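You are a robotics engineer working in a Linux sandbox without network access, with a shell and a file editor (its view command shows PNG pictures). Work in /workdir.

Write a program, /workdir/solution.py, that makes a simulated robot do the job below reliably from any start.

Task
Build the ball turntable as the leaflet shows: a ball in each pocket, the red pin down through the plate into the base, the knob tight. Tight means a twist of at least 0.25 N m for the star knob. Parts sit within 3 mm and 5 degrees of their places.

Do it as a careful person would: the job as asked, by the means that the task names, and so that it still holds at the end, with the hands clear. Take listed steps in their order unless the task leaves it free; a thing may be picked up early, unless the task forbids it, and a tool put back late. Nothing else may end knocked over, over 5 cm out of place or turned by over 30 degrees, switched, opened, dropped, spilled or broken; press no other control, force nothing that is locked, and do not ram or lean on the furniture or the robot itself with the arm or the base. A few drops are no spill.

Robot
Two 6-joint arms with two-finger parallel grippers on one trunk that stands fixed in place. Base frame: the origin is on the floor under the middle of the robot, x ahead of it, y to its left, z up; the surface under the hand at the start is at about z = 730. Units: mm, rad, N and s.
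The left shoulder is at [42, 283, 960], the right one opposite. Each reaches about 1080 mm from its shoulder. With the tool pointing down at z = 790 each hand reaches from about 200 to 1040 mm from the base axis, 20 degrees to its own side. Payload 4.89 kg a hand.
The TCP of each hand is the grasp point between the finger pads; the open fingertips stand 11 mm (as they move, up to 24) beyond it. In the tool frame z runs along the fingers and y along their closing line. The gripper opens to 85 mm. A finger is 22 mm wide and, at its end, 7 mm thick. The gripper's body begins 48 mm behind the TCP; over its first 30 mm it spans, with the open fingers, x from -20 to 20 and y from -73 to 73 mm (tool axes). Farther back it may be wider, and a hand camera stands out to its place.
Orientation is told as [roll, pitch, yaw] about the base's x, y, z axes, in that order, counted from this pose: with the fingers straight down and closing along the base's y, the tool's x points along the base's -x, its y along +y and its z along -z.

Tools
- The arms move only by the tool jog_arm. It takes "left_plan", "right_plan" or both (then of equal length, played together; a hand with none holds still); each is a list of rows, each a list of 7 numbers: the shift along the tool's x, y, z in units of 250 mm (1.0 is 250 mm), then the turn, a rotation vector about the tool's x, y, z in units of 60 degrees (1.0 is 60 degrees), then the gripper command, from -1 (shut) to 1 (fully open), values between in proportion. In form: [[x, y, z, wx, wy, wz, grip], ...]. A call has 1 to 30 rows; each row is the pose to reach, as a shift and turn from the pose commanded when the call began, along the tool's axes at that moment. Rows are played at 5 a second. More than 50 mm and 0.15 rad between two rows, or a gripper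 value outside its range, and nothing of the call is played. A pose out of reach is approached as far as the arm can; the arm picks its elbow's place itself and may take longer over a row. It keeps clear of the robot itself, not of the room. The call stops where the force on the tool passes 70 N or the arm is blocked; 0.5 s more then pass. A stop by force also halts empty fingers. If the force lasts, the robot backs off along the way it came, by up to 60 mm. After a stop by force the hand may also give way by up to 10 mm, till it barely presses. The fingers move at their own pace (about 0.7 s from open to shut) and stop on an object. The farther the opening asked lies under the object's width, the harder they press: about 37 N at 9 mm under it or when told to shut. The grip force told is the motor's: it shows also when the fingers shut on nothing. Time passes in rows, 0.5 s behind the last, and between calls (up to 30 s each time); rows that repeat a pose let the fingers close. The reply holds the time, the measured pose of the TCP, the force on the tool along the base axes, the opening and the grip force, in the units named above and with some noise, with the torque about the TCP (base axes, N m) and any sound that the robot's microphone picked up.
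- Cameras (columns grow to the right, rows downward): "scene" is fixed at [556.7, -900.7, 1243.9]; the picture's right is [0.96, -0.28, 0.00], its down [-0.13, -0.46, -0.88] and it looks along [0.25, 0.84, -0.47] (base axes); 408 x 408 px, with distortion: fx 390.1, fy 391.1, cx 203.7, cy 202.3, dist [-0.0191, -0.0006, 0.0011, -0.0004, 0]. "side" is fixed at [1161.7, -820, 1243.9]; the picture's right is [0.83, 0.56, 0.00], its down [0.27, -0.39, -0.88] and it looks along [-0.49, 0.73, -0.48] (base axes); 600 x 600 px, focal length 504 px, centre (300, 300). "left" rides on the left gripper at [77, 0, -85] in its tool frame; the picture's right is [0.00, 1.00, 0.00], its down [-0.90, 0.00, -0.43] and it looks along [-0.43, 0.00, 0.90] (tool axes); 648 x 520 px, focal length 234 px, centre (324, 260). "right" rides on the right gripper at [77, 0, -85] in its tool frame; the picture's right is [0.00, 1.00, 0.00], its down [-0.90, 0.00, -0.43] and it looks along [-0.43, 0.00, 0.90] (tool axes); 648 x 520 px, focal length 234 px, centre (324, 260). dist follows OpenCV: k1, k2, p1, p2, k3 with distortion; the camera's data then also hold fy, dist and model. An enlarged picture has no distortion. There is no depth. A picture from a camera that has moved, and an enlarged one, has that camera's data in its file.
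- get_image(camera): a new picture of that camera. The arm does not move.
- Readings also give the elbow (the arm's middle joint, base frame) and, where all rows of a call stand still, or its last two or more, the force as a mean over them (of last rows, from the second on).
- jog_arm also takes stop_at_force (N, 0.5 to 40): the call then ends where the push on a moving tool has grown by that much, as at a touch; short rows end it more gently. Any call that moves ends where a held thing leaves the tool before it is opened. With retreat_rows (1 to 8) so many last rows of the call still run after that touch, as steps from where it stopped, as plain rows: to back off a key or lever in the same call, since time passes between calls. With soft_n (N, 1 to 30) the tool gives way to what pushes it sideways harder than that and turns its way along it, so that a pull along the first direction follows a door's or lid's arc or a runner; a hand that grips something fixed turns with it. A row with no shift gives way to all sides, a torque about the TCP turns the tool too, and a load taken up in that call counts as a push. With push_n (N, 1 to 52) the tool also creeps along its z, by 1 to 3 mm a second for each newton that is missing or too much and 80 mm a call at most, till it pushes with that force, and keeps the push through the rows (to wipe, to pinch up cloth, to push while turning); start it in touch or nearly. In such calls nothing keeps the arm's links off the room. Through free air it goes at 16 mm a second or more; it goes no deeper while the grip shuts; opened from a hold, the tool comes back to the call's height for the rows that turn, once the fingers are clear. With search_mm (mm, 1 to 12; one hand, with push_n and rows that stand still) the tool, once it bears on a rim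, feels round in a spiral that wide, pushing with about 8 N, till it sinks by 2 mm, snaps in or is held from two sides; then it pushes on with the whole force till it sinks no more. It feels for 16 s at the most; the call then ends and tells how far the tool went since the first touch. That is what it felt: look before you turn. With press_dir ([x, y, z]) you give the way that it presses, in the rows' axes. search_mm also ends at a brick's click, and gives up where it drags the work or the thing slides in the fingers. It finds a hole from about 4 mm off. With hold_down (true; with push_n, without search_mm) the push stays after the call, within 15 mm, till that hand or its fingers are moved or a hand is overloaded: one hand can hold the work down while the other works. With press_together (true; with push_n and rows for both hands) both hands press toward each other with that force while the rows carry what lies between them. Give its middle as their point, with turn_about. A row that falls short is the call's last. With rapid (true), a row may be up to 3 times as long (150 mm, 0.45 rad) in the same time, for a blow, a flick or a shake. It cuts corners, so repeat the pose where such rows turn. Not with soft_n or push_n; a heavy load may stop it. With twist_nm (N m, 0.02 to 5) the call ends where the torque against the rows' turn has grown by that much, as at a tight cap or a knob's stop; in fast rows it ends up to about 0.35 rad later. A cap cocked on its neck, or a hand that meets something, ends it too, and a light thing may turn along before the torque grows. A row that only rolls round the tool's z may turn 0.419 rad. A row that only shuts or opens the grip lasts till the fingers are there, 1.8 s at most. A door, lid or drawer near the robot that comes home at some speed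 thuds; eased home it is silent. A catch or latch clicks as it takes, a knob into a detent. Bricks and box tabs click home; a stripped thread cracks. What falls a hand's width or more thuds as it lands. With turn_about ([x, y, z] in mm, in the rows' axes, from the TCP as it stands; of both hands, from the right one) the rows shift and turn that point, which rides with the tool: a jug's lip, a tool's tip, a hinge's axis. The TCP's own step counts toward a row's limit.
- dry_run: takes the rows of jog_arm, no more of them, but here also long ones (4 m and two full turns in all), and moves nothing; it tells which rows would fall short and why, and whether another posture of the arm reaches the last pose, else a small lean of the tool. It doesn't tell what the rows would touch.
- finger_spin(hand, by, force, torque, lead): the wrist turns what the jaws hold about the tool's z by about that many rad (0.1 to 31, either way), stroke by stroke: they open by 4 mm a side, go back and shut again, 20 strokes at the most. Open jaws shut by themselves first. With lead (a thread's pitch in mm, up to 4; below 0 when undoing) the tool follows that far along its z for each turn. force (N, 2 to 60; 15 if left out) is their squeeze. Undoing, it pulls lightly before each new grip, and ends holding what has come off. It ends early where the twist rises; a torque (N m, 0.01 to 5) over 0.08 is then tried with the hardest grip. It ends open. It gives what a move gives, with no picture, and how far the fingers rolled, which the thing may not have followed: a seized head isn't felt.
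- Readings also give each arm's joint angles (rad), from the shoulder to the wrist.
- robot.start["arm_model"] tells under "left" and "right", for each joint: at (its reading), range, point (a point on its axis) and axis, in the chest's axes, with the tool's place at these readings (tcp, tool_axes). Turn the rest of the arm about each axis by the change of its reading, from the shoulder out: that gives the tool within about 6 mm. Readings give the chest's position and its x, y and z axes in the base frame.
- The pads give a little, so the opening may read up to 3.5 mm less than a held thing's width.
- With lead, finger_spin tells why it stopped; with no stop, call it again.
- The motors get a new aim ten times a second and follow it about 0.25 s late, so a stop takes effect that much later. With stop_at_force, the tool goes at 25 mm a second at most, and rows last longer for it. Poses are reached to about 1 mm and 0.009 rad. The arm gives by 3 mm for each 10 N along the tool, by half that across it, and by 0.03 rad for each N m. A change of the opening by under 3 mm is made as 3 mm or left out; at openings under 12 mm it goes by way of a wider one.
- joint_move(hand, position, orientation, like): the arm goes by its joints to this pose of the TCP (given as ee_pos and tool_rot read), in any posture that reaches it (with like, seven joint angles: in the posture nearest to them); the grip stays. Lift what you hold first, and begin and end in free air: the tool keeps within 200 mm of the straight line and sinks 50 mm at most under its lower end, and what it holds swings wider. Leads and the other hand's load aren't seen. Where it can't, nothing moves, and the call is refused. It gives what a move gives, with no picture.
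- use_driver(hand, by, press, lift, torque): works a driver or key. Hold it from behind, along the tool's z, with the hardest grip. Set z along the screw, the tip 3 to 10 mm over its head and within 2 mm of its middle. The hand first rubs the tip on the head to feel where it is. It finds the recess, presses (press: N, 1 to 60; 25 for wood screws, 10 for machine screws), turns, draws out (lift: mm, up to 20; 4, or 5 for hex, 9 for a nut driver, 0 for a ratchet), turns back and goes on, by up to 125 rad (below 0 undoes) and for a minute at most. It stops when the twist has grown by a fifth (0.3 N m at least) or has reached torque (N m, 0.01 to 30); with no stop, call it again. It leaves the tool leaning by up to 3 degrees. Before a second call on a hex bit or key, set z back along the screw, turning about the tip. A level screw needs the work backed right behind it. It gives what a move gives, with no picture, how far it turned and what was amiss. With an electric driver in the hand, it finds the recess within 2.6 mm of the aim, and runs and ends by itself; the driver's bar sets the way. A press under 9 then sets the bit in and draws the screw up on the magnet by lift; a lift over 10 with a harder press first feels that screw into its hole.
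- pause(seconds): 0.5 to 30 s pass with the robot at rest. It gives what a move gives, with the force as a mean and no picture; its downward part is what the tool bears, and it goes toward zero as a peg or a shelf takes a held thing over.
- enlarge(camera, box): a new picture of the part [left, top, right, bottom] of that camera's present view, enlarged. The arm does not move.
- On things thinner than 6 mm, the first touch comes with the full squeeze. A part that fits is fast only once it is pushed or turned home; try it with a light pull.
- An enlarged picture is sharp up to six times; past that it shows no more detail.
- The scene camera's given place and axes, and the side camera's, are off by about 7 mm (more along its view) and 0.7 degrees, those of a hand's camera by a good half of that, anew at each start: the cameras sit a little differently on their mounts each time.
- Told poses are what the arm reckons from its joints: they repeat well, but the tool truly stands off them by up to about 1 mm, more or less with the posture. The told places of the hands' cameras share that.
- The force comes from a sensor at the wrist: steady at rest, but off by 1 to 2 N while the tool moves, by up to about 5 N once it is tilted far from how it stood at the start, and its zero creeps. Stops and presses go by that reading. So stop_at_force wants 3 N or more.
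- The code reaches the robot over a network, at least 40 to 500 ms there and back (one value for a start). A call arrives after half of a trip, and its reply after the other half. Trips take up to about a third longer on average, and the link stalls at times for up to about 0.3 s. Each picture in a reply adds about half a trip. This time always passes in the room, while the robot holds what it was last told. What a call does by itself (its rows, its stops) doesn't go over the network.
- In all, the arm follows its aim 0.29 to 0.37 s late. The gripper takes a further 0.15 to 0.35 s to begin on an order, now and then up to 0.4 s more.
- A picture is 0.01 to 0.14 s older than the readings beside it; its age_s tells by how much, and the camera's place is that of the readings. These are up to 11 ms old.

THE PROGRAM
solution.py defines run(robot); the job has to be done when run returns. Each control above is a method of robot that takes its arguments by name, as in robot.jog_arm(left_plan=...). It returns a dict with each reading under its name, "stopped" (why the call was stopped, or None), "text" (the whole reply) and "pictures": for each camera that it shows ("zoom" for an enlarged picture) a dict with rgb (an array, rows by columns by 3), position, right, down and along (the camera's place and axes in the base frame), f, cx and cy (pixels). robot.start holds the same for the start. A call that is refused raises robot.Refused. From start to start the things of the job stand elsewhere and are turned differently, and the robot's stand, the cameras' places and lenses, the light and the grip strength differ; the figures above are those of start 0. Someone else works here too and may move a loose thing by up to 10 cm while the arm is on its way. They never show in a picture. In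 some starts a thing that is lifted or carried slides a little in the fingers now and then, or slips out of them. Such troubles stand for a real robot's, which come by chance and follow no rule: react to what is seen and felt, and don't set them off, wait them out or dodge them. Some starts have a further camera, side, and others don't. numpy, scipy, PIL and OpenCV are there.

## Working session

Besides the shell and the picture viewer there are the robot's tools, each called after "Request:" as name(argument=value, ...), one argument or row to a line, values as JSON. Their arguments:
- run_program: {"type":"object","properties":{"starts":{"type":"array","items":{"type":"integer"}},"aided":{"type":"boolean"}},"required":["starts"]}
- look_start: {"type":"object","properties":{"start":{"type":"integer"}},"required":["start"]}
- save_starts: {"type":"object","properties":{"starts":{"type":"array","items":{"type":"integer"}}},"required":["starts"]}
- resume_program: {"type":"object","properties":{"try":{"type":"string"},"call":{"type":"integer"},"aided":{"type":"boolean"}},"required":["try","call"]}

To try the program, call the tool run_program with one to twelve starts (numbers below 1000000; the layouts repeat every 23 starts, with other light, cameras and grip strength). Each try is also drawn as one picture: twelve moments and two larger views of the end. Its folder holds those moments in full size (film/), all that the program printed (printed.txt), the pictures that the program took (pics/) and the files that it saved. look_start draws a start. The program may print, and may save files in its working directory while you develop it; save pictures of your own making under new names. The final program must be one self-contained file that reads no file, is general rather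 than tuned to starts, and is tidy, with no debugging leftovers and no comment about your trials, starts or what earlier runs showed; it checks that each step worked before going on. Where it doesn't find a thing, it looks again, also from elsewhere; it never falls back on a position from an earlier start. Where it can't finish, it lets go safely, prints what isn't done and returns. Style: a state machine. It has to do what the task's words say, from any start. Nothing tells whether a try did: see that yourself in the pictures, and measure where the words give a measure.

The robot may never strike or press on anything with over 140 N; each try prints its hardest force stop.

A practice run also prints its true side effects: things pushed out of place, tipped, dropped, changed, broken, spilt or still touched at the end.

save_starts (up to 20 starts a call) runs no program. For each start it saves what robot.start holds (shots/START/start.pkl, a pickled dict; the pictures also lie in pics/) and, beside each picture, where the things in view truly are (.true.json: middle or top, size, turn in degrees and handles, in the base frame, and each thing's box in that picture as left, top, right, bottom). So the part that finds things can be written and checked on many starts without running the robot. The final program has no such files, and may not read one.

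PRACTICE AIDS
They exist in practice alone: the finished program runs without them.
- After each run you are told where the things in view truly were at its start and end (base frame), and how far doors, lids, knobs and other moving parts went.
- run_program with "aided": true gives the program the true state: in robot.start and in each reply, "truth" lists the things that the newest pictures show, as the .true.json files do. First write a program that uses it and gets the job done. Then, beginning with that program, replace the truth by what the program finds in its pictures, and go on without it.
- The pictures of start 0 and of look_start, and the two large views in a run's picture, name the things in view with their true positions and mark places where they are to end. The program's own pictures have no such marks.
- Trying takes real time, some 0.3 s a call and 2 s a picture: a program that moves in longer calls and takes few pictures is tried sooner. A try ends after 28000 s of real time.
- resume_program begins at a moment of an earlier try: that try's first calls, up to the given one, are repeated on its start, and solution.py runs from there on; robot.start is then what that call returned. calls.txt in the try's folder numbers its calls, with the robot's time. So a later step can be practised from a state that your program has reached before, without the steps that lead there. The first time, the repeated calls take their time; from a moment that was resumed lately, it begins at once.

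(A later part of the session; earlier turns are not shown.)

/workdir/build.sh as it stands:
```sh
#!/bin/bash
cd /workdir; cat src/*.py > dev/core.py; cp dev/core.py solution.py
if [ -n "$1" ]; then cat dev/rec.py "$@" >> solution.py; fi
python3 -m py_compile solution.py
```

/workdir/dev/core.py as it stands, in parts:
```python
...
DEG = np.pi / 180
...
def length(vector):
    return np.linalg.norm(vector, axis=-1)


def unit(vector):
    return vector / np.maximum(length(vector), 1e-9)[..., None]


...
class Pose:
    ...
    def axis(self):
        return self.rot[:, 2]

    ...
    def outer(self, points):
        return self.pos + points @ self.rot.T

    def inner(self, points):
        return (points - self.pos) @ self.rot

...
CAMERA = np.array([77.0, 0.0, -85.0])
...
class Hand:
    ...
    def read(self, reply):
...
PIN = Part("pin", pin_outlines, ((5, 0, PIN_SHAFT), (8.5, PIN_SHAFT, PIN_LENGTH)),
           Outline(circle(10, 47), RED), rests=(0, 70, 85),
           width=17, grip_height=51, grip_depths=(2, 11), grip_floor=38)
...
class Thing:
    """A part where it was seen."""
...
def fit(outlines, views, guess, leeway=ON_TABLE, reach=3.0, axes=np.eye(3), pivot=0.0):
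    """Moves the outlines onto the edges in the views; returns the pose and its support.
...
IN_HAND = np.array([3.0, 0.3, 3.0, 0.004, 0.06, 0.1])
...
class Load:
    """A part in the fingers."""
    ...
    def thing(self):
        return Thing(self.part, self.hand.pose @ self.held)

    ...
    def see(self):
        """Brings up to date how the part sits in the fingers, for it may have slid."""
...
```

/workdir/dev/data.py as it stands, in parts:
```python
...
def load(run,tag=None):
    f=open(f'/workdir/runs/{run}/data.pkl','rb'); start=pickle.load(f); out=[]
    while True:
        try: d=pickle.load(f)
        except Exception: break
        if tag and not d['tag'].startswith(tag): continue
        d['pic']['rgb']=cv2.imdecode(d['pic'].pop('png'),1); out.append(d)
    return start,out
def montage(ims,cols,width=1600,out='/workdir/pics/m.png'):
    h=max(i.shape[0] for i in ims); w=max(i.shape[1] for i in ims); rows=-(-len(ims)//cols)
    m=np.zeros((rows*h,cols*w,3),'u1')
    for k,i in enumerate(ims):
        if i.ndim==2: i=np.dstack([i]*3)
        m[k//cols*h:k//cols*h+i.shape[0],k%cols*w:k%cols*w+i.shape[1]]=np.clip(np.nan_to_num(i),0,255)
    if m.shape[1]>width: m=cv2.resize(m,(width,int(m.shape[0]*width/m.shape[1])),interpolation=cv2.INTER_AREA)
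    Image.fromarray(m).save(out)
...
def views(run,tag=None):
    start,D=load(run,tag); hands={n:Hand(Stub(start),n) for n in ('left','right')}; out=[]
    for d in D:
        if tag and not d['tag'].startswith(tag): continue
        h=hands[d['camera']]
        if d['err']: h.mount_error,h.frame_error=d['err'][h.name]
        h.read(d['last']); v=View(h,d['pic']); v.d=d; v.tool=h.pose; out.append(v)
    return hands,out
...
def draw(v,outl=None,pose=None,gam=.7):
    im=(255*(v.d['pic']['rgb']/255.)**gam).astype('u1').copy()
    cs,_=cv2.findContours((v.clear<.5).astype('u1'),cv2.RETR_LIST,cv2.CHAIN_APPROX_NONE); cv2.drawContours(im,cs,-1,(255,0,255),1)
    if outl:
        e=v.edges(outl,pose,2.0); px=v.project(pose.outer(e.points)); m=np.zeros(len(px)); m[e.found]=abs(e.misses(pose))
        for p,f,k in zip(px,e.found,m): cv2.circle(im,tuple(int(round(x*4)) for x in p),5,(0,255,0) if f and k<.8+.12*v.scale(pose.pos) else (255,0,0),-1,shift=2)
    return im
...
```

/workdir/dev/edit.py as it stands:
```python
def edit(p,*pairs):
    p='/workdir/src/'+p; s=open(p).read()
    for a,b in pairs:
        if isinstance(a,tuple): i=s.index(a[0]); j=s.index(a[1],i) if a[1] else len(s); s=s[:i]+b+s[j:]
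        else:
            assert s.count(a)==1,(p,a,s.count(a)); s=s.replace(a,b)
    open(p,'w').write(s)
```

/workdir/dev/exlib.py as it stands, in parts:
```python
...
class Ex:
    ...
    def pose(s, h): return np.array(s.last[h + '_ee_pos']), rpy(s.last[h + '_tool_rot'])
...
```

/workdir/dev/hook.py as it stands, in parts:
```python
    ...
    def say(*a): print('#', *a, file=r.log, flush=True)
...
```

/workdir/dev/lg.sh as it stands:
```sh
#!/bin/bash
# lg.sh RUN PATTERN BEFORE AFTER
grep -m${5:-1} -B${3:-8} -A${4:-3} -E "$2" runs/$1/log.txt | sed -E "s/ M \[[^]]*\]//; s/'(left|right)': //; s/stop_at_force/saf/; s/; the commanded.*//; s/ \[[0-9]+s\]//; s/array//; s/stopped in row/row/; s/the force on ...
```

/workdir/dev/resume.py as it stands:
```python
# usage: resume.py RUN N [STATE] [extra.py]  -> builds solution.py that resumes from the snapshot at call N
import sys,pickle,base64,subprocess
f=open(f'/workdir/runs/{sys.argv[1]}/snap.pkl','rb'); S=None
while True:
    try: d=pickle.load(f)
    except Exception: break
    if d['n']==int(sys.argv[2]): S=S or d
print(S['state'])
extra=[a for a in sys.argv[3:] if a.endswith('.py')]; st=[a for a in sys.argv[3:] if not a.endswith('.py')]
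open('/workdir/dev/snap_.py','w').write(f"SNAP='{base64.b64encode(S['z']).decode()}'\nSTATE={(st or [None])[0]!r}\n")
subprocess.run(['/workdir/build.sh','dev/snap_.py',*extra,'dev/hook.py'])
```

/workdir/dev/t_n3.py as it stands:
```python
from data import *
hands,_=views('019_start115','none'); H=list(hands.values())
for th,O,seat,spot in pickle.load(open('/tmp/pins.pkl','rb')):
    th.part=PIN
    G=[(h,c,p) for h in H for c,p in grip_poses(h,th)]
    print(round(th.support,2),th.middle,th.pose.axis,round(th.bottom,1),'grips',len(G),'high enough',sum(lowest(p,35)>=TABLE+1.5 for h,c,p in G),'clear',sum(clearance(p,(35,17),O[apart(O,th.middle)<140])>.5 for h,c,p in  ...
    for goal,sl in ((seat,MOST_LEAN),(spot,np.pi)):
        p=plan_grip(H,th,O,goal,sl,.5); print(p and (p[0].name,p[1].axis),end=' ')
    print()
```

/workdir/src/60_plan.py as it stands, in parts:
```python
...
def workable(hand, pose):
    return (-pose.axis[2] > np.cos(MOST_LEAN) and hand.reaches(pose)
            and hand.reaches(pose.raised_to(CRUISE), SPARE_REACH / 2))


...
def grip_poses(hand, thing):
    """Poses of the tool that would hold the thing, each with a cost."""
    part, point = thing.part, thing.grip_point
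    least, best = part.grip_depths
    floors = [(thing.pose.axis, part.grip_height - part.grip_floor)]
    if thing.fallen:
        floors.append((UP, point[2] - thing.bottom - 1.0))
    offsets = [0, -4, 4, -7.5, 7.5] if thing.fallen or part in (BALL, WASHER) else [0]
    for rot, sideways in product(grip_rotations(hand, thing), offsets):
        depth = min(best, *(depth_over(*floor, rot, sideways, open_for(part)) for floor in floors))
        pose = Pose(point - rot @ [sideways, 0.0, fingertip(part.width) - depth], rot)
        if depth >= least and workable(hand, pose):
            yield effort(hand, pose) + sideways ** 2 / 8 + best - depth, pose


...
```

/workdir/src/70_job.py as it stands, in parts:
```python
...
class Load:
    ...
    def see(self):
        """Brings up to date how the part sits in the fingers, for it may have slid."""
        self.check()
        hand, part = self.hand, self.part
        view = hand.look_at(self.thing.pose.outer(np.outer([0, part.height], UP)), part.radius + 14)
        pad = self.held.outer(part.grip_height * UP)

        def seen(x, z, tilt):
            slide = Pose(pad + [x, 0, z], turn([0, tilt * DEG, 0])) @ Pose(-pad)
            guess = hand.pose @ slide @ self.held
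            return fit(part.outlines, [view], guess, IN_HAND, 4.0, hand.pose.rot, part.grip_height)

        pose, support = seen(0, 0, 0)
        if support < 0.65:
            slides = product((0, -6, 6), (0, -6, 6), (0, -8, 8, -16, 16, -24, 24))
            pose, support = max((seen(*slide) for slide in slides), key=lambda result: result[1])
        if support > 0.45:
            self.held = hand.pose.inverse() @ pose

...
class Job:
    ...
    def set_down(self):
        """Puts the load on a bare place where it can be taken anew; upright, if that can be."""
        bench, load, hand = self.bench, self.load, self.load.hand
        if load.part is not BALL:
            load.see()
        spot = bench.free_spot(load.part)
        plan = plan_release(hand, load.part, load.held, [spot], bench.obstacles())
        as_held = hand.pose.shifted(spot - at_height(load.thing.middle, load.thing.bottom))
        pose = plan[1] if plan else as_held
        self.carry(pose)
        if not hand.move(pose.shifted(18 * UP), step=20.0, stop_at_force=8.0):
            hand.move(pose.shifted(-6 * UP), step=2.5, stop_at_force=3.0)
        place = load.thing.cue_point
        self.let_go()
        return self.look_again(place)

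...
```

Request:
resume_program(
  try="017_start115",
  call=275,
  aided=true,
)

```text
start 115: the program ran to its end; ended at 1521 s after 337 calls; force stops 0; side effects: none; picture: runs/020_start115/film.png
truly, at the start (base frame, mm): ball cage middle [707.0, 87.0, 739.0], turned 8.0 degrees; steel ball middle [599.0, -295.0, 740.0], turned -1.0 degrees; steel ball middle [706.0, -27.0, 740.0], turned 142.0 degrees; steel ball middle [781.0, -413.0, 740.0], turned -150.0 degrees; steel ball middle [632.0, -116.0, 740.0], turned 65.0 degrees; steel ball middle [660.0, -158.0, 740.0], turned -80.0 degrees; steel ball middle [763.0, -458.0, 740.0], turned 72.0 degrees; steel ball middle [929.0, -398.0, 740.0], turned -89.0 degrees; steel ball middle [845.0, -378.0, 740.0], turned -158.0 degrees; turntable plate middle [879.0, 107.0, 742.0], turned 79.0 degrees; thrust washer middle [978.0, -214.0, 748.0], turned 19.0 degrees; index pin middle [947.0, -331.0, 759.0], turned 84.0 degrees; star knob middle [997.0, -59.0, 743.0], turned -117.0 degrees; ball holder middle [770.0, -268.0, 735.0], turned -90.0 degrees; turntable base middle [850.0, -92.0, 768.0], turned -90.0 degrees
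truly, at the end (base frame, mm): ball cage middle [850.0, -93.0, 759.0], turned -83.0 degrees; turntable plate middle [850.0, -93.0, 781.0], turned -89.0 degrees; thrust washer middle [850.0, -92.0, 795.0], turned 62.0 degrees; index pin middle [785.0, -93.0, 769.0], turned 63.0 degrees; star knob middle [850.0, -92.0, 810.0], turned 123.0 degrees; ball holder middle [770.0, -269.0, 735.0], turned -91.0 degrees
```

```bash
cd /workdir && grep -E "^# (PRINT|STATE (nudge|set|fit)|MOVED index|SLID|held pin)" runs/020_start115/log.txt | cut -c1-150 | head -30; python3 dev/resume.py 017_start116 466
```

```text
# STATE nudge 301
# MOVED index pin [915.0, -166.0, 738.0] 120.0 90 last [ 865. -175.  738.]
# STATE nudge 332
# MOVED index pin [959.0, -144.0, 738.0] 148.0 84 last [ 915. -166.  738.]
# STATE set_down 371
# held pin fit-exp [ 0.3 -0.3 -0.2] tilt 84.5 84.6 truth-exp (array([ 0.9,  0.7, -0.1]), 84, 147.0)
# MOVED index pin [684.0, -104.0, 738.0] 118.0 84 last [ 682. -102.  741.]
# STATE fit_pin 411
# held pin fit-exp [ -0.4  -8.  -20.5] tilt 0.2 13.7 truth-exp (array([-0. , -0.1, -0.8]), 1, -126.0)
# PRINT fit_pin: the hole in the plate is not in sight
# STATE fit_pin 418
# held pin fit-exp [1.2 1.7 9.5] tilt 0.1 9.8 truth-exp (array([ 2.3, -1.7, 21.5]), 14, 124.0)
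# MOVED index pin [750.0, -84.0, 738.0] 137.0 84 last [ 767. -104.  780.]
# PRINT fit_pin: the pin is not on its seat
# STATE fit_pin 472
# held pin fit-exp [ 0.3 -0.3 -6.5] tilt 0.1 4.2 truth-exp (array([1. , 0.8, 0.1]), 0, 52.0)
# MOVED index pin [785.0, -92.0, 770.0] 56.0 0 last [785. -94. 775.]
# STATE fit_washer 495
# STATE set_down 514
# PRINT take: the knob is not where it was
# PRINT The turntable is built.
survey
```

Request:
resume_program(
  try="017_start116",
  call=466,
  aided=true,
)

```text
start 116: the program ran to its end; ended at 1338 s after 101 calls; force stops 0; side effects: none; picture: runs/021_start116/film.png
truly, at the start (base frame, mm): ball cage middle [661.0, 116.0, 739.0], turned 24.0 degrees; steel ball middle [744.0, -374.0, 740.0], turned 76.0 degrees; steel ball middle [622.0, -262.0, 740.0], turned -10.0 degrees; steel ball middle [734.0, -70.0, 740.0], turned -67.0 degrees; steel ball middle [918.0, -404.0, 740.0], turned -156.0 degrees; steel ball middle [991.0, -89.0, 740.0], turned 154.0 degrees; steel ball middle [696.0, -372.0, 740.0], turned 85.0 degrees; steel ball middle [837.0, -389.0, 740.0], turned 37.0 degrees; steel ball middle [855.0, -434.0, 740.0], turned -118.0 degrees; turntable plate middle [903.0, 109.0, 742.0], turned -12.0 degrees; thrust washer middle [958.0, -209.0, 748.0], turned -2.0 degrees; index pin middle [742.0, -423.0, 759.0], turned 15.0 degrees; star knob middle [666.0, -24.0, 743.0], turned -80.0 degrees; ball holder middle [771.0, -261.0, 735.0], turned -93.0 degrees; turntable base middle [850.0, -92.0, 768.0], turned -90.0 degrees; pin block middle [957.0, -239.0, 745.0], turned -92.0 degrees
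truly, at the end (base frame, mm): ball cage middle [851.0, -93.0, 759.0], turned -36.0 degrees; steel ball middle [810.0, -98.0, 759.0], turned -46.0 degrees; steel ball middle [876.0, -60.0, 759.0], turned 104.0 degrees; steel ball middle [883.0, -118.0, 759.0], turned 20.0 degrees; steel ball middle [845.0, -51.0, 759.0], turned 96.0 degrees; steel ball middle [818.0, -68.0, 759.0], turned 156.0 degrees; steel ball middle [826.0, -125.0, 759.0], turned 18.0 degrees; steel ball middle [856.0, -132.0, 759.0], turned -113.0 degrees; steel ball middle [891.0, -87.0, 759.0], turned 149.0 degrees; turntable plate middle [850.0, -93.0, 781.0], turned -89.0 degrees; thrust washer middle [850.0, -93.0, 795.0], turned -44.0 degrees; index pin middle [785.0, -93.0, 769.0], turned -45.0 degrees; star knob middle [850.0, -92.0, 810.0], turned -65.0 degrees; ball holder middle [771.0, -261.0, 735.0], turned -93.0 degrees
```

```bash
cd /workdir && grep -E "^# (PRINT|loose|STATE (nudge|set|fit|start)|MOVED star|SLID|held)" runs/021_start116/log.txt | cut -c1-150 | head -30; python3 dev/resume.py 017_start119 554
```

```text
# loose [('knob', [631, 48, 756], 0.75, np.float64(179.5))]
# STATE set_down 500
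# held knob fit-exp [-0.6  0.1 -0.1] tilt 179.5 179.3 truth-exp (array([-0.5, -1.1,  0.3]), 180, 131.0)
# MOVED star knob [662.0, -81.0, 743.0] 45.0 0 last [692. -98. 753.]
# loose [('knob', [661, -79, 730], 0.64, np.float64(0.0))]
# STATE start_knob 534
# held knob fit-exp [-0.5  0.2 -0.8] tilt 0.1 0.4 truth-exp (array([ 0.5,  0.3, -0.8]), 0, 145.0)
# MOVED star knob [850.0, -92.0, 814.0] 60.0 0 last [850. -93. 818.]
# MOVED star knob [850.0, -92.0, 810.0] -62.0 0 last [850. -92. 814.]
# PRINT The turntable is built.
survey
```

Request:
resume_program(
  try="017_start119",
  call=554,
  aided=true,
)

```text
start 119: the program ran to its end; ended at 1613 s after 98 calls; force stops 0; side effects: none; picture: runs/022_start119/film.png
truly, at the start (base frame, mm): ball cage middle [663.0, 51.0, 739.0], turned 65.0 degrees; steel ball middle [657.0, -91.0, 740.0], turned 60.0 degrees; steel ball middle [829.0, -378.0, 740.0], turned -4.0 degrees; steel ball middle [976.0, -169.0, 740.0], turned 20.0 degrees; steel ball middle [974.0, -309.0, 740.0], turned 174.0 degrees; steel ball middle [745.0, -125.0, 740.0], turned -92.0 degrees; steel ball middle [706.0, -385.0, 740.0], turned -143.0 degrees; steel ball middle [665.0, -131.0, 740.0], turned -9.0 degrees; steel ball middle [1014.0, -370.0, 740.0], turned 114.0 degrees; turntable plate middle [863.0, 106.0, 742.0], turned 110.0 degrees; thrust washer middle [922.0, -268.0, 748.0], turned -9.0 degrees; index pin middle [988.0, -59.0, 759.0], turned 143.0 degrees; star knob middle [899.0, -410.0, 743.0], turned 139.0 degrees; ball holder middle [770.0, -268.0, 735.0], turned -90.0 degrees; turntable base middle [850.0, -92.0, 768.0], turned -90.0 degrees; pin block middle [918.0, -297.0, 745.0],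 turned -99.0 degrees
truly, at the end (base frame, mm): ball cage middle [850.0, -92.0, 759.0], turned 118.0 degrees; steel ball middle [862.0, -54.0, 759.0], turned -151.0 degrees; steel ball middle [814.0, -112.0, 759.0], turned 169.0 degrees; steel ball middle [889.0, -104.0, 759.0], turned 136.0 degrees; steel ball middle [869.0, -128.0, 759.0], turned -108.0 degrees; steel ball middle [838.0, -132.0, 759.0], turned -2.0 degrees; steel ball middle [831.0, -56.0, 759.0], turned -32.0 degrees; steel ball middle [811.0, -81.0, 759.0], turned 94.0 degrees; steel ball middle [887.0, -73.0, 759.0], turned 142.0 degrees; turntable plate middle [850.0, -93.0, 781.0], turned -91.0 degrees; thrust washer middle [850.0, -93.0, 795.0], turned -96.0 degrees; index pin middle [786.0, -92.0, 769.0], turned -154.0 degrees; star knob middle [850.0, -92.0, 810.0], turned 126.0 degrees; ball holder middle [770.0, -268.0, 735.0], turned -90.0 degrees
```

```bash
cd /workdir && grep -E "^# (PRINT|loose|STATE (nudge|set|fit|start)|MOVED star|SLID|held)" runs/022_start119/log.txt | cut -c1-150 | head -30
```

```text
# loose [('knob', [912, -468, 756], 0.75, np.float64(179.6))]
# STATE set_down 594
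# held knob fit-exp [-0.7  1.9  0.5] tilt 179.5 179.5 truth-exp (array([ 0.4, -0.5,  1. ]), 180, -69.0)
# MOVED star knob [704.0, -93.0, 743.0] -138.0 0 last [669. -95. 761.]
# loose [('knob', [703, -92, 730], 0.6, np.float64(0.0))]
# STATE start_knob 629
# held knob fit-exp [ 1.  -0.3  0.4] tilt 0.2 0.3 truth-exp (array([ 0.6, -0.8, -0.5]), 0, -35.0)
# MOVED star knob [850.0, -92.0, 813.0] -120.0 0 last [850. -93. 818.]
# PRINT The turntable is built.
```

```bash
cd /workdir; W=170 dev/lg.sh 020_start115 "STATE set_down 514" 0 70 | grep -v -E "enlarge survey|^5(2[3-9]|3[0-9]|4[01]) " | head -42; echo; W=170 dev/lg.sh 022_start119 "STATE set_down" 0 10
```

```text
# STATE set_down 514
515 enlarge see<set_down
# held knob fit-exp [-1.9 -1.6  1.4] tilt 0.0 0.3 truth-exp (([-0.1,  1. , -0.2]), 0, -117.0)
516 1219.7  {16} [677.1, -94.2, 849.1] [-0.002, -0.434, 0.266] F [1.9, -1.1, -0.7] w 43.2 35.0 
517 1223.6  {5, 'saf': 8.0} [677.2, -94.2, 777.2] [-0.002, -0.435, 0.267] F [2.0, -1.5, -0.4] w 43.2 34.8 
518 1226.2  {11, 'saf': 3.0} [677.3, -94.2, 761.0] [-0.002, -0.435, 0.267] F [1.8, -0.7, -0.5] w 43.2 34.5 row 9 (right hand): TOUCH
519 1228.0  {4} [676.5, -93.6, 761.1] [-0.002, -0.435, 0.267] F [2.3, -0.9, -0.4] w 53.1 0.1 
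520 1229.5  {3} [676.6, -93.9, 771.0] [-0.002, -0.435, 0.267] F [1.3, -1.1, -1.4] w 53.1 0.0 
521 1230.9  {3} [676.8, -93.6, 849.3] [-0.002, -0.435, 0.267] F [1.6, -1.1, -1.1] w 53.1 0.1 
# STATE survey 521
522 1234.0  {11} [520.2, -438.6, 1010.3] [-0.003, -0.004, 0.0] F [0.9, 0.0, 0.6] w 53.1 0.0 
# seen see_turntable base [849.8 -93.2 730. ] moved [-0.2  0.8  0. ] sup 0.74 tilt 0.0 truth- (([0.2, 0.2, 0. ]), 0, -90.0)
# STATE search 541
# loose [('knob', [682, -92, 730], 0.68, np.float64(0.0))]
# STATE take 541
542 1266.9  {10} [683.3, -92.8, 849.3] [-0.002, 0.002, 0.256] F [0.9, -0.4, 0.8] w 61.1 0.1 
543 enlarge pick_up<take
# seen pick_up knob [682.8 -92.9 730. ] moved [-0.2  0.   0. ] sup 0.9 tilt 0.0 truth- (([ 0.2,  0.9, -0.5]), 0, -150.0)
544 1268.8  {3} [683.0, -92.9, 790.6] [-0.002, 0.001, 0.265] F [0.6, -0.3, 0.3] w 61.1 0.0 
# MOVED star knob [681.0, 6.0, 743.0] -147.0 0 last [683. -92. 744.]
545 enlarge pick_up<take
# seen pick_up knob [683.3 -92.4 730. ] moved [0.5 0.5 0. ] sup 0.0 tilt 0.0 truth- (([-2.3, 98.4, -0.5]), 0, -147.0)
# PRINT take: the knob is not where it was
# STATE recover 545
546 1270.9 pause {'seconds': 1.0} [682.9, -92.9, 790.7] [-0.002, 0.001, 0.265] F [0.6, -0.4, 0.6] w 61.1 0.0 
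547 1272.4  {3} [682.5, -92.9, 800.7] [-0.002, 0.001, 0.265] F [0.4, -0.4, 0.3] w 61.1 0.1 
548 1273.8  {3} [682.6, -92.8, 859.5] [-0.002, 0.001, 0.265] F [1.0, 0.0, 0.8] w 61.1 0.1 
549 1276.5  {9} [851.4, -94.8, 910.3] [-0.003, 0.0, -0.796] F [0.5, -0.2, 0.3] w 61.1 0.0 
550 enlarge seated<recover
551 1279.6  {9} [851.9, -93.0, 910.2] [-0.002, 0.002, 0.206] F [0.4, -0.5, 0.9] w 61.1 0.1 
552 enlarge seated<recover
# seen see_seated knob [848.5 -92.6 791.1] moved [-1.3  0.6 -5.9] sup 0.14 tilt 3.4 truth- (([-166.9,   98.1,  -61.5]), 0, -147.0)
# STATE survey 552
553 1283.3  {12} [519.6, -439.9, 1008.3] [-0.002, -0.004, 0.002] F [0.5, -0.1, 0.1] w 61.1 0.1 
554 1284.9  {4} [520.1, 440.1, 1009.4] [-0.002, -0.002, -0.002] F [-0.1, 0.3, 0.0] w 85.1 0.0 
555 1287.7  {8} [777.7, 265.6, 1039.3] [-0.002, -0.174, 0.002] F [-0.1, 0.2, 0.6] w 85.1 0.0 
557 1290.3  {7} [777.8, 26.8, 1039.2] [0.0, -0.174, 0.002] F [-0.1, 0.4, 0.7] w 85.1 0.1 
559 1292.5  {5} [927.9, 31.8, 968.8] [0.002, -0.277, 0.003] F [-0.1, -0.1, 0.5] w 85.1 0.1 
561 1295.1  {7} [940.1, 265.9, 969.1] [0.0, -0.279, 0.001] F [0.0, -0.1, 0.4] w 85.1 0.0 
563 1298.7  {12} [521.0, 440.9, 1008.7] [-0.002, 0.0, 0.0] F [0.6, 0.2, 0.5] w 85.1 0.1 
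564 1300.8  {4} [519.8, -439.7, 1008.5] [-0.003, -0.002, 0.004] F [0.5, 0.2, 0.4] w 85.1 0.0 
565 1303.3  {8} [777.9, -334.9, 1039.1] [0.003, -0.174, 0.002] F [0.8, -0.6, -0.1] w 85.1 0.0 

# STATE set_down 594
595 enlarge see<set_down
# held knob fit-exp [-0.7  1.9  0.5] tilt 179.5 179.5 truth-exp (([ 0.4, -0.5,  1. ]), 180, -69.0)
596 1370.7  {20} [692.4, -114.4, 849.7] [-0.105, 0.693, 0.068] F [0.1, 0.9, -0.4] w 43.6 33.5 
597 1372.0  {2} [678.8, -92.7, 849.4] [-0.004, 0.754, 0.173] F [-0.2, 0.8, -0.2] w 43.6 33.8 
598 1376.0  {5, 'saf': 8.0} [678.3, -93.1, 779.7] [-0.004, 0.754, 0.171] F [-0.4, 1.6, 0.1] w 43.6 33.6 
599 1378.0  {11, 'saf': 3.0} [678.3, -92.8, 771.0] [-0.004, 0.756, 0.171] F [0.7, 1.8, -0.4] w 43.6 33.4 row 6 (right hand): TOUCH
600 1380.4  {4} [678.8, -92.8, 771.1] [-0.004, 0.756, 0.171] F [-0.6, 2.2, 1.2] w 53.2 0.1 
# MOVED star knob [704.0, -93.0, 743.0] -138.0 0 last [669. -95. 761.]
601 1382.0  {3} [678.3, -92.8, 780.9] [-0.002, 0.761, 0.173] F [0.4, 1.9, -0.6] w 53.2 0.0 
602 1383.5  {3} [678.9, -93.4, 849.7] [-0.002, 0.761, 0.173] F [0.1, 1.7, -0.9] w 53.2 0.1 
```

```bash
cd /workdir/dev && cat > t_z3.py <<'EOF'
from data import *
hands,V=views('020_start115','see<fit_pin'); ims=[]
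for v in V:
    h=v.hand; h.read(v.d['last']); h.look_at=lambda *a:v
    L=Load(h,PIN,Pose(*v.d['load'][1:])); t=[t for t in v.d['truth'] if t['name']=='index pin'][0]
    p0=L.thing.pose; print(v.d['n'],'slant',np.degrees(np.arccos(-L.held.axis[2])),L.held.axis,'sup0',fit(PIN.outlines,[v],p0,IN_HAND,4.,h.pose.rot,51)[1],'eye',p0.inner(v.camera.pos))
    ims.append(draw(v,PIN.outlines,p0)); L.see(); print('  err',L.thing.middle-t['centre']); ims.append(draw(v,PIN.outlines,L.thing.pose))
montage([ims[0],ims[1],ims[4],ims[5]],2,1200)
EOF
python3 t_z3.py
```

```text
414 slant 39.90869897869064 [ 0.64  0.   -0.77] sup0 0.4666666666666667 eye [  7.89   4.42 173.58]
  err [ -0.39  -7.93 -19.74]
421 slant 26.186616189158308 [ 0.44  0.   -0.9 ] sup0 0.6144578313253012 eye [-21.12 -10.14 193.39]
  err [ -1.14   3.39 -11.99]
475 slant 40.06498125432031 [ 0.64 -0.   -0.77] sup0 0.6212121212121212 eye [ 12.43 -10.26 178.54]
  err [-0.68 -1.08 -6.64]
```

View /workdir/pics/m.png

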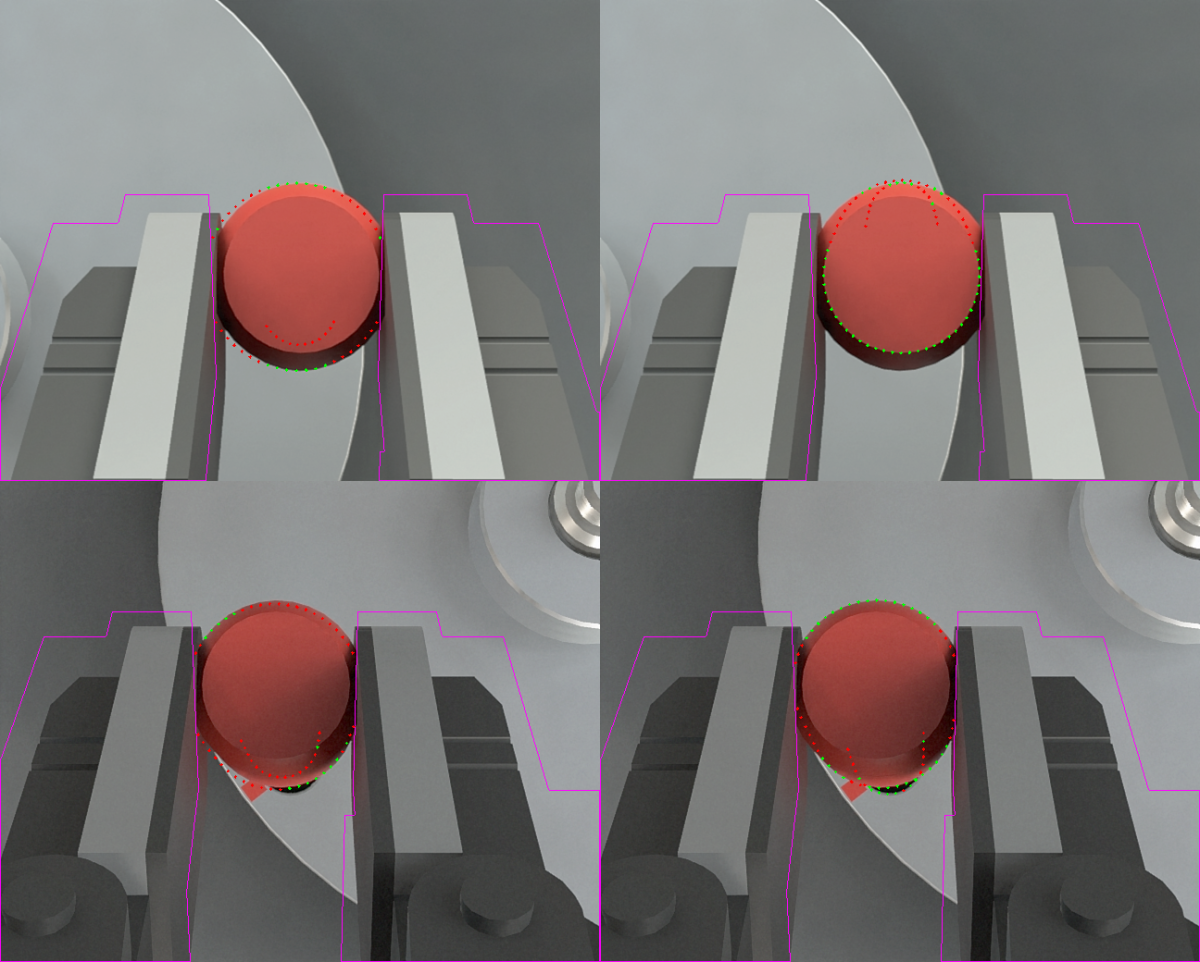

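```bash
cd /workdir && cat > /tmp/e.py <<'EOF'
import sys; sys.path.insert(0,'/workdir/dev')
from edit import edit
edit('60_plan.py',('''        if depth >= least and workable(hand, pose):
''','''        end_on = part is PIN and unit(pose.outer(CAMERA) - point) @ thing.pose.axis > np.cos(22 * DEG)
        if depth >= least and not end_on and workable(hand, pose):
'''),('''    """Poses of the tool that would hold the thing, each with a cost."""''','''    """Poses of the tool that would hold the thing, each with a cost.

    The camera must not see the pin end on, or the head hides the shaft.
    """'''))
edit('70_job.py',("step=2.5, stop_at_force=3.0)","step=2.5, stop_at_force=5.0)"),
("            pose, support = max((seen(*slide) for slide in slides), key=lambda result: result[1])\n",
 "            pose, support = max((seen(*slide) for slide in slides), key=merit)\n"),
("        pose, support = seen(0, 0, 0)\n",'''        def merit(result):
            return result[1] - 0.006 * length(Thing(part, result[0]).middle - self.thing.middle)

        pose, support = seen(0, 0, 0)
'''))
EOF
python3 /tmp/e.py; ./build.sh; cd dev; python3 t_n3.py; cd ..; cat > dev/inj.py <<'EOF'
RNG = {}
def INJECT(r, load, rows, kw):
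    if 'r' not in RNG:
        g = RNG['r'] = np.random.default_rng(int(abs(r.start['left_ee_pos'][0] * 100)))
        RNG['todo'] = {'ball': int(g.integers(0, 8)), 'pin': 0, 'washer': 0, 'knob': 0}
        if g.random() < .6: RNG['todo']['plate'] = 0
        r.say('PRINT todo', RNG['todo'])
    name = load.part.name
    if len(rows) >= 7 and not getattr(load, 'hit', 0) and name in RNG['todo']:
        load.hit = 1; RNG['todo'][name] -= 1
        if RNG['todo'][name] >= 0: return
        del RNG['todo'][name]
        k = int(RNG['r'].integers(min(3, len(rows) - 5), len(rows) - 3))
        for row in rows[k:k + 4]: row[6] = 2 * (load.part.width + 7) / 85 - 1
        r.say('PRINT INJECT', load.part.name, k, len(rows), load.thing.middle)
EOF
./build.sh dev/inj.py dev/hook.py; cp -r src src_023
```

```text
0.72 [ 864.69 -175.93  738.  ] [-0.96 -0.28  0.1 ] 730.2 grips 67 high enough 67 clear 0 None None 
0.82 [ 914.39 -166.02  738.62] [-0.88 -0.48  0.  ] 730.1 grips 81 high enough 81 clear 0 None None 
0.9 [ 958.82 -144.11  737.67] [-0.73 -0.68  0.1 ] 729.8 grips 60 high enough 60 clear 6 None ('right', array([ 0.01,  0.23, -0.97])) 
0.88 [ 943.47 -182.07  737.7 ] [-0.89 -0.44  0.1 ] 729.9 grips 76 high enough 76 clear 22 None ('right', array([-0.05,  0.09, -0.99])) 
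0.86 [ 984.43 -156.75  738.62] [-1.   -0.07  0.  ] 730.1 grips 12 high enough 12 clear 5 None ('right', array([ 0.17,  0.02, -0.99])) 
0.91 [1013.34 -129.17  738.76] [-0.84  0.54 -0.01] 729.9 grips 4 high enough 4 clear 0 None None 
0.88 [1013.35 -129.18  738.82] [-0.84  0.54 -0.01] 730.0 grips 4 high enough 4 clear 0 None None 
```

Request:
run_program(
  starts=[123,124,125,126,138,140,141,143],
  aided=true,
)

```text
start 123: the program ran to its end; ended at 2766 s after 1102 calls; force stops 0; side effects: none; picture: runs/023_start123/film.png
truly, at the start (base frame, mm): ball cage middle [697.0, 151.0, 739.0], turned 88.0 degrees; steel ball middle [857.0, -262.0, 740.0], turned 140.0 degrees; steel ball middle [667.0, -257.0, 740.0], turned 63.0 degrees; steel ball middle [892.0, -204.0, 740.0], turned 59.0 degrees; steel ball middle [688.0, 34.0, 740.0], turned 53.0 degrees; steel ball middle [987.0, -135.0, 740.0], turned 107.0 degrees; steel ball middle [664.0, -13.0, 740.0], turned -86.0 degrees; steel ball middle [747.0, -23.0, 740.0], turned 17.0 degrees; steel ball middle [978.0, -56.0, 740.0], turned 2.0 degrees; turntable plate middle [880.0, 253.0, 742.0], turned -64.0 degrees; thrust washer middle [911.0, -88.0, 748.0], turned 14.0 degrees; index pin middle [896.0, -277.0, 759.0], turned 16.0 degrees; star knob middle [607.0, 12.0, 743.0], turned -118.0 degrees; ball holder middle [770.0, -117.0, 735.0], turned -90.0 degrees
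truly, at the end (base frame, mm): ball cage middle [850.0, 58.0, 759.0], turned 81.0 degrees; steel ball middle [891.0, 50.0, 759.0], turned 164.0 degrees; steel ball middle [857.0, 98.0, 759.0], turned 172.0 degrees; steel ball middle [810.0, 64.0, 759.0], turned 133.0 degrees; steel ball middle [826.0, 90.0, 759.0], turned 61.0 degrees; steel ball middle [874.0, 24.0, 759.0], turned 86.0 degrees; steel ball middle [883.0, 81.0, 759.0], turned -52.0 degrees; steel ball middle [817.0, 34.0, 759.0], turned 29.0 degrees; steel ball middle [844.0, 17.0, 759.0], turned -64.0 degrees; turntable plate middle [850.0, 57.0, 781.0], turned -90.0 degrees; thrust washer middle [851.0, 58.0, 795.0], turned 91.0 degrees; index pin middle [785.0, 57.0, 770.0], turned -46.0 degrees; star knob middle [873.0, 1.0, 790.0], turned -74.0 degrees

start 124: the program ran to its end; ended at 1429 s after 594 calls; force stops 0; side effects: none; picture: runs/023_start124/film.png
truly, at the start (base frame, mm): ball cage middle [674.0, 182.0, 739.0], turned 5.0 degrees; steel ball middle [727.0, 14.0, 740.0], turned -7.0 degrees; steel ball middle [748.0, -311.0, 740.0], turned 15.0 degrees; steel ball middle [659.0, -15.0, 740.0], turned 148.0 degrees; steel ball middle [636.0, -305.0, 740.0], turned -68.0 degrees; steel ball middle [623.0, -198.0, 740.0], turned 46.0 degrees; steel ball middle [911.0, -145.0, 740.0], turned 127.0 degrees; steel ball middle [836.0, -324.0, 740.0], turned 120.0 degrees; steel ball middle [811.0, -277.0, 740.0], turned -133.0 degrees; turntable plate middle [851.0, 146.0, 742.0], turned -16.0 degrees; thrust washer middle [933.0, -210.0, 748.0], turned -1.0 degrees; index pin middle [778.0, -353.0, 759.0], turned 88.0 degrees; star knob middle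 [711.0, 76.0, 743.0], turned 6.0 degrees; ball holder middle [770.0, -218.0, 735.0], turned -90.0 degrees; pin block middle [932.0, -240.0, 745.0], turned -91.0 degrees; turntable base middle [850.0, -42.0, 768.0], turned -90.0 degrees
truly, at the end (base frame, mm): ball cage middle [850.0, -42.0, 759.0], turned -33.0 degrees; steel ball middle [816.0, -20.0, 759.0], turned -21.0 degrees; steel ball middle [841.0, -2.0, 759.0], turned 114.0 degrees; steel ball middle [858.0, -82.0, 759.0], turned 104.0 degrees; steel ball middle [809.0, -51.0, 759.0], turned 167.0 degrees; steel ball middle [827.0, -77.0, 759.0], turned 78.0 degrees; steel ball middle [872.0, -8.0, 759.0], turned -18.0 degrees; steel ball middle [889.0, -34.0, 759.0], turned -176.0 degrees; steel ball middle [884.0, -65.0, 759.0], turned -23.0 degrees; turntable plate middle [849.0, -43.0, 781.0], turned -89.0 degrees; thrust washer middle [850.0, -43.0, 795.0], turned -88.0 degrees; index pin middle [785.0, -43.0, 770.0], turned 56.0 degrees; star knob middle [850.0, -42.0, 810.0], turned -74.0 degrees; ball holder middle [770.0, -218.0, 735.0], turned -90.0 degrees

start 125: the program ran to its end; ended at 1518 s after 632 calls; force stops 0; side effects: none; picture: runs/023_start125/film.png
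truly, at the start (base frame, mm): ball cage middle [711.0, 165.0, 739.0], turned 16.0 degrees; steel ball middle [718.0, -133.0, 740.0], turned -11.0 degrees; steel ball middle [755.0, -432.0, 740.0], turned -109.0 degrees; steel ball middle [699.0, -365.0, 740.0], turned 162.0 degrees; steel ball middle [767.0, -376.0, 740.0], turned 157.0 degrees; steel ball middle [710.0, -32.0, 740.0], turned -176.0 degrees; steel ball middle [860.0, -367.0, 740.0], turned 10.0 degrees; steel ball middle [746.0, 21.0, 740.0], turned -133.0 degrees; steel ball middle [947.0, -380.0, 740.0], turned -169.0 degrees; turntable plate middle [904.0, 107.0, 742.0], turned 53.0 degrees; thrust washer middle [939.0, -229.0, 748.0], turned 23.0 degrees; index pin middle [694.0, -178.0, 759.0], turned -131.0 degrees; star knob middle [647.0, -75.0, 743.0], turned 128.0 degrees; ball holder middle [770.0, -268.0, 735.0], turned -90.0 degrees; turntable base middle [850.0, -92.0, 768.0], turned -90.0 degrees; pin block middle [951.0, -256.0, 745.0], turned -67.0 degrees
truly, at the end (base frame, mm): ball cage middle [850.0, -93.0, 759.0], turned -72.0 degrees; steel ball middle [889.0, -81.0, 759.0], turned -57.0 degrees; steel ball middle [887.0, -112.0, 759.0], turned 155.0 degrees; steel ball middle [811.0, -105.0, 759.0], turned -176.0 degrees; steel ball middle [831.0, -129.0, 759.0], turned 98.0 degrees; steel ball middle [838.0, -54.0, 759.0], turned 110.0 degrees; steel ball middle [814.0, -74.0, 759.0], turned -41.0 degrees; steel ball middle [862.0, -132.0, 759.0], turned 102.0 degrees; steel ball middle [869.0, -56.0, 759.0], turned -133.0 degrees; turntable plate middle [849.0, -93.0, 781.0], turned -90.0 degrees; thrust washer middle [850.0, -93.0, 795.0], turned 98.0 degrees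; index pin middle [785.0, -92.0, 769.0], turned -62.0 degrees; star knob middle [850.0, -93.0, 810.0], turned -147.0 degrees; ball holder middle [770.0, -268.0, 735.0], turned -90.0 degrees

start 126: the program ran to its end; ended at 2488 s after 1035 calls; force stops 0; side effects: none; picture: runs/023_start126/film.png
truly, at the start (base frame, mm): ball cage middle [771.0, 269.0, 739.0], turned 16.0 degrees; steel ball middle [683.0, 94.0, 740.0], turned -179.0 degrees; steel ball middle [660.0, 159.0, 740.0], turned -160.0 degrees; steel ball middle [734.0, 49.0, 740.0], turned -179.0 degrees; steel ball middle [835.0, -300.0, 740.0], turned 141.0 degrees; steel ball middle [635.0, 11.0, 740.0], turned 74.0 degrees; steel ball middle [787.0, -210.0, 740.0], turned -159.0 degrees; steel ball middle [898.0, -124.0, 740.0], turned -91.0 degrees; steel ball middle [992.0, -116.0, 740.0], turned -86.0 degrees; turntable plate middle [937.0, 266.0, 742.0], turned -86.0 degrees; thrust washer middle [928.0, -81.0, 748.0], turned 0.0 degrees; index pin middle [754.0, -51.0, 759.0], turned 75.0 degrees; star knob middle [704.0, -245.0, 743.0], turned 60.0 degrees; turntable base middle [850.0, 58.0, 768.0], turned -90.0 degrees; ball holder middle [770.0, -117.0, 735.0], turned -90.0 degrees
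truly, at the end (base frame, mm): ball cage middle [850.0, 58.0, 759.0], turned 13.0 degrees; steel ball middle [859.0, 19.0, 759.0], turned 167.0 degrees; steel ball middle [815.0, 79.0, 759.0], turned -158.0 degrees; steel ball middle [871.0, 93.0, 759.0], turned -142.0 degrees; steel ball middle [890.0, 68.0, 759.0], turned -176.0 degrees; steel ball middle [828.0, 24.0, 759.0], turned 113.0 degrees; steel ball middle [840.0, 98.0, 759.0], turned -89.0 degrees; steel ball middle [810.0, 49.0, 759.0], turned -84.0 degrees; steel ball middle [884.0, 37.0, 759.0], turned 115.0 degrees; turntable plate middle [850.0, 58.0, 781.0], turned -90.0 degrees; thrust washer middle [897.0, -25.0, 732.0], turned -13.0 degrees; index pin middle [785.0, 58.0, 770.0], turned -97.0 degrees; star knob middle [704.0, -245.0, 743.0], turned 60.0 degrees

start 138: the program ran to its end; ended at 2428 s after 919 calls; force stops 0; side effects: none; picture: runs/023_start138/film.png
truly, at the start (base frame, mm): ball cage middle [707.0, 87.0, 739.0], turned 8.0 degrees; steel ball middle [599.0, -295.0, 740.0], turned -1.0 degrees; steel ball middle [706.0, -27.0, 740.0], turned 142.0 degrees; steel ball middle [781.0, -413.0, 740.0], turned -150.0 degrees; steel ball middle [632.0, -116.0, 740.0], turned 65.0 degrees; steel ball middle [660.0, -158.0, 740.0], turned -80.0 degrees; steel ball middle [763.0, -458.0, 740.0], turned 72.0 degrees; steel ball middle [929.0, -398.0, 740.0], turned -89.0 degrees; steel ball middle [845.0, -378.0, 740.0], turned -158.0 degrees; turntable plate middle [879.0, 107.0, 742.0], turned 79.0 degrees; thrust washer middle [978.0, -214.0, 748.0], turned 19.0 degrees; index pin middle [947.0, -331.0, 759.0], turned 84.0 degrees; star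 knob middle [997.0, -59.0, 743.0], turned -117.0 degrees; ball holder middle [770.0, -268.0, 735.0], turned -90.0 degrees; turntable base middle [850.0, -92.0, 768.0], turned -90.0 degrees; pin block middle [988.0, -242.0, 745.0], turned -71.0 degrees
truly, at the end (base frame, mm): ball cage middle [851.0, -93.0, 759.0], turned -80.0 degrees; steel ball middle [811.0, -100.0, 759.0], turned -16.0 degrees; steel ball middle [858.0, -133.0, 759.0], turned 51.0 degrees; steel ball middle [875.0, -59.0, 759.0], turned 62.0 degrees; steel ball middle [844.0, -52.0, 759.0], turned -7.0 degrees; steel ball middle [891.0, -87.0, 759.0], turned -131.0 degrees; steel ball middle [884.0, -116.0, 759.0], turned 10.0 degrees; steel ball middle [827.0, -126.0, 759.0], turned 131.0 degrees; steel ball middle [817.0, -68.0, 759.0], turned -96.0 degrees; turntable plate middle [850.0, -92.0, 781.0], turned -91.0 degrees; thrust washer middle [978.0, -214.0, 748.0], turned 19.0 degrees; index pin middle [871.0, -260.0, 745.0], turned -54.0 degrees; star knob middle [997.0, -59.0, 743.0], turned -117.0 degrees; ball holder middle [770.0, -268.0, 735.0], turned -90.0 degrees

start 140: the program ran to its end; ended at 1299 s after 553 calls; force stops 0; side effects: none; picture: runs/023_start140/film.png
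truly, at the start (base frame, mm): ball cage middle [682.0, 279.0, 739.0], turned 71.0 degrees; steel ball middle [995.0, -235.0, 740.0], turned 37.0 degrees; steel ball middle [704.0, 61.0, 740.0], turned 174.0 degrees; steel ball middle [636.0, 126.0, 740.0], turned -114.0 degrees; steel ball middle [741.0, 20.0, 740.0], turned -127.0 degrees; steel ball middle [1012.0, -36.0, 740.0], turned 123.0 degrees; steel ball middle [793.0, -277.0, 740.0], turned -41.0 degrees; steel ball middle [1002.0, 4.0, 740.0], turned 113.0 degrees; steel ball middle [1009.0, -161.0, 740.0], turned -33.0 degrees; turntable plate middle [919.0, 241.0, 742.0], turned -102.0 degrees; thrust washer middle [920.0, -102.0, 748.0], turned -5.0 degrees; index pin middle [703.0, -210.0, 759.0], turned 39.0 degrees; star knob middle [669.0, -11.0, 743.0], turned -59.0 degrees; ball holder middle [770.0, -117.0, 735.0], turned -90.0 degrees; pin block middle [918.0, -132.0, 745.0], turned -95.0 degrees; turntable base middle [850.0, 58.0, 768.0], turned -90.0 degrees
truly, at the end (base frame, mm): ball cage middle [850.0, 57.0, 759.0], turned 64.0 degrees; steel ball middle [837.0, 97.0, 759.0], turned 107.0 degrees; steel ball middle [868.0, 94.0, 759.0], turned -135.0 degrees; steel ball middle [813.0, 75.0, 759.0], turned -97.0 degrees; steel ball middle [864.0, 19.0, 759.0], turned -121.0 degrees; steel ball middle [887.0, 39.0, 759.0], turned 129.0 degrees; steel ball middle [888.0, 71.0, 759.0], turned -15.0 degrees; steel ball middle [832.0, 20.0, 759.0], turned 129.0 degrees; steel ball middle [812.0, 44.0, 759.0], turned 31.0 degrees; turntable plate middle [850.0, 58.0, 781.0], turned -90.0 degrees; thrust washer middle [849.0, 58.0, 795.0], turned -80.0 degrees; index pin middle [785.0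, 57.0, 769.0], turned -28.0 degrees; star knob middle [850.0, 58.0, 810.0], turned 67.0 degrees

start 141: the program ran to its end; ended at 2109 s after 880 calls; force stops 0; side effects: none; picture: runs/023_start141/film.png
truly, at the start (base frame, mm): ball cage middle [651.0, 128.0, 739.0], turned -169.0 degrees; steel ball middle [672.0, -113.0, 740.0], turned 62.0 degrees; steel ball middle [758.0, -324.0, 740.0], turned -127.0 degrees; steel ball middle [648.0, -26.0, 740.0], turned 53.0 degrees; steel ball middle [624.0, -108.0, 740.0], turned -46.0 degrees; steel ball middle [936.0, -336.0, 740.0], turned -55.0 degrees; steel ball middle [972.0, -20.0, 740.0], turned -45.0 degrees; steel ball middle [638.0, -202.0, 740.0], turned 23.0 degrees; steel ball middle [853.0, -399.0, 740.0], turned -17.0 degrees; turntable plate middle [853.0, 141.0, 742.0], turned -175.0 degrees; thrust washer middle [907.0, -191.0, 748.0], turned 5.0 degrees; index pin middle [969.0, -124.0, 759.0], turned 62.0 degrees; star knob middle [716.0, -51.0, 743.0], turned 126.0 degrees; ball holder middle [770.0, -218.0, 735.0], turned -90.0 degrees; pin block middle [910.0, -221.0, 745.0], turned -85.0 degrees; turntable base middle [850.0, -42.0, 768.0], turned -90.0 degrees
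truly, at the end (base frame, mm): ball cage middle [850.0, -42.0, 759.0], turned 175.0 degrees; steel ball middle [853.0, -2.0, 760.0], turned 77.0 degrees; steel ball middle [891.0, -46.0, 760.0], turned -94.0 degrees; steel ball middle [818.0, -69.0, 760.0], turned 45.0 degrees; steel ball middle [876.0, -74.0, 760.0], turned -59.0 degrees; steel ball middle [810.0, -40.0, 760.0], turned -6.0 degrees; steel ball middle [824.0, -11.0, 760.0], turned -50.0 degrees; steel ball middle [1202.0, -414.0, 740.0], turned 141.0 degrees; steel ball middle [847.0, -84.0, 760.0], turned -75.0 degrees; turntable plate middle [853.0, 141.0, 742.0], turned -175.0 degrees; thrust washer middle [907.0, -191.0, 748.0], turned 5.0 degrees; index pin middle [969.0, -124.0, 759.0], turned 62.0 degrees; star knob middle [716.0, -51.0, 743.0], turned 126.0 degrees; ball holder middle [770.0, -218.0, 735.0], turned -90.0 degrees

start 143: the program ran to its end; ended at 1528 s after 550 calls; force stops 0; side effects: none; picture: runs/023_start143/film.png
truly, at the start (base frame, mm): ball cage middle [663.0, 19.0, 739.0], turned 112.0 degrees; steel ball middle [828.0, -419.0, 740.0], turned -171.0 degrees; steel ball middle [689.0, -413.0, 740.0], turned 33.0 degrees; steel ball middle [684.0, -102.0, 740.0], turned 123.0 degrees; steel ball middle [682.0, -152.0, 740.0], turned -154.0 degrees; steel ball middle [701.0, -352.0, 740.0], turned 55.0 degrees; steel ball middle [797.0, -367.0, 740.0], turned -150.0 degrees; steel ball middle [995.0, -342.0, 740.0], turned -76.0 degrees; steel ball middle [630.0, -358.0, 740.0], turned -130.0 degrees; turntable plate middle [895.0, 98.0, 742.0], turned -65.0 degrees; thrust washer middle [918.0, -223.0, 748.0], turned 8.0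 degrees; index pin middle [964.0, -143.0, 759.0], turned 166.0 degrees; star knob middle [596.0, -249.0, 743.0], turned 53.0 degrees; ball holder middle [770.0, -268.0, 735.0], turned -90.0 degrees; pin block middle [922.0, -253.0, 745.0], turned -82.0 degrees; turntable base middle [850.0, -92.0, 768.0], turned -90.0 degrees
truly, at the end (base frame, mm): ball cage middle [850.0, -92.0, 759.0], turned 96.0 degrees; steel ball middle [876.0, -61.0, 759.0], turned -142.0 degrees; steel ball middle [883.0, -118.0, 759.0], turned 53.0 degrees; steel ball middle [891.0, -88.0, 759.0], turned 122.0 degrees; steel ball middle [810.0, -96.0, 759.0], turned 33.0 degrees; steel ball middle [855.0, -132.0, 759.0], turned 147.0 degrees; steel ball middle [824.0, -124.0, 759.0], turned -62.0 degrees; steel ball middle [846.0, -51.0, 759.0], turned -5.0 degrees; steel ball middle [819.0, -67.0, 759.0], turned 177.0 degrees; turntable plate middle [850.0, -92.0, 781.0], turned -89.0 degrees; thrust washer middle [850.0, -92.0, 795.0], turned 132.0 degrees; index pin middle [785.0, -93.0, 769.0], turned 171.0 degrees; star knob middle [850.0, -92.0, 810.0], turned 36.0 degrees; ball holder middle [770.0, -268.0, 735.0], turned -90.0 degrees
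```

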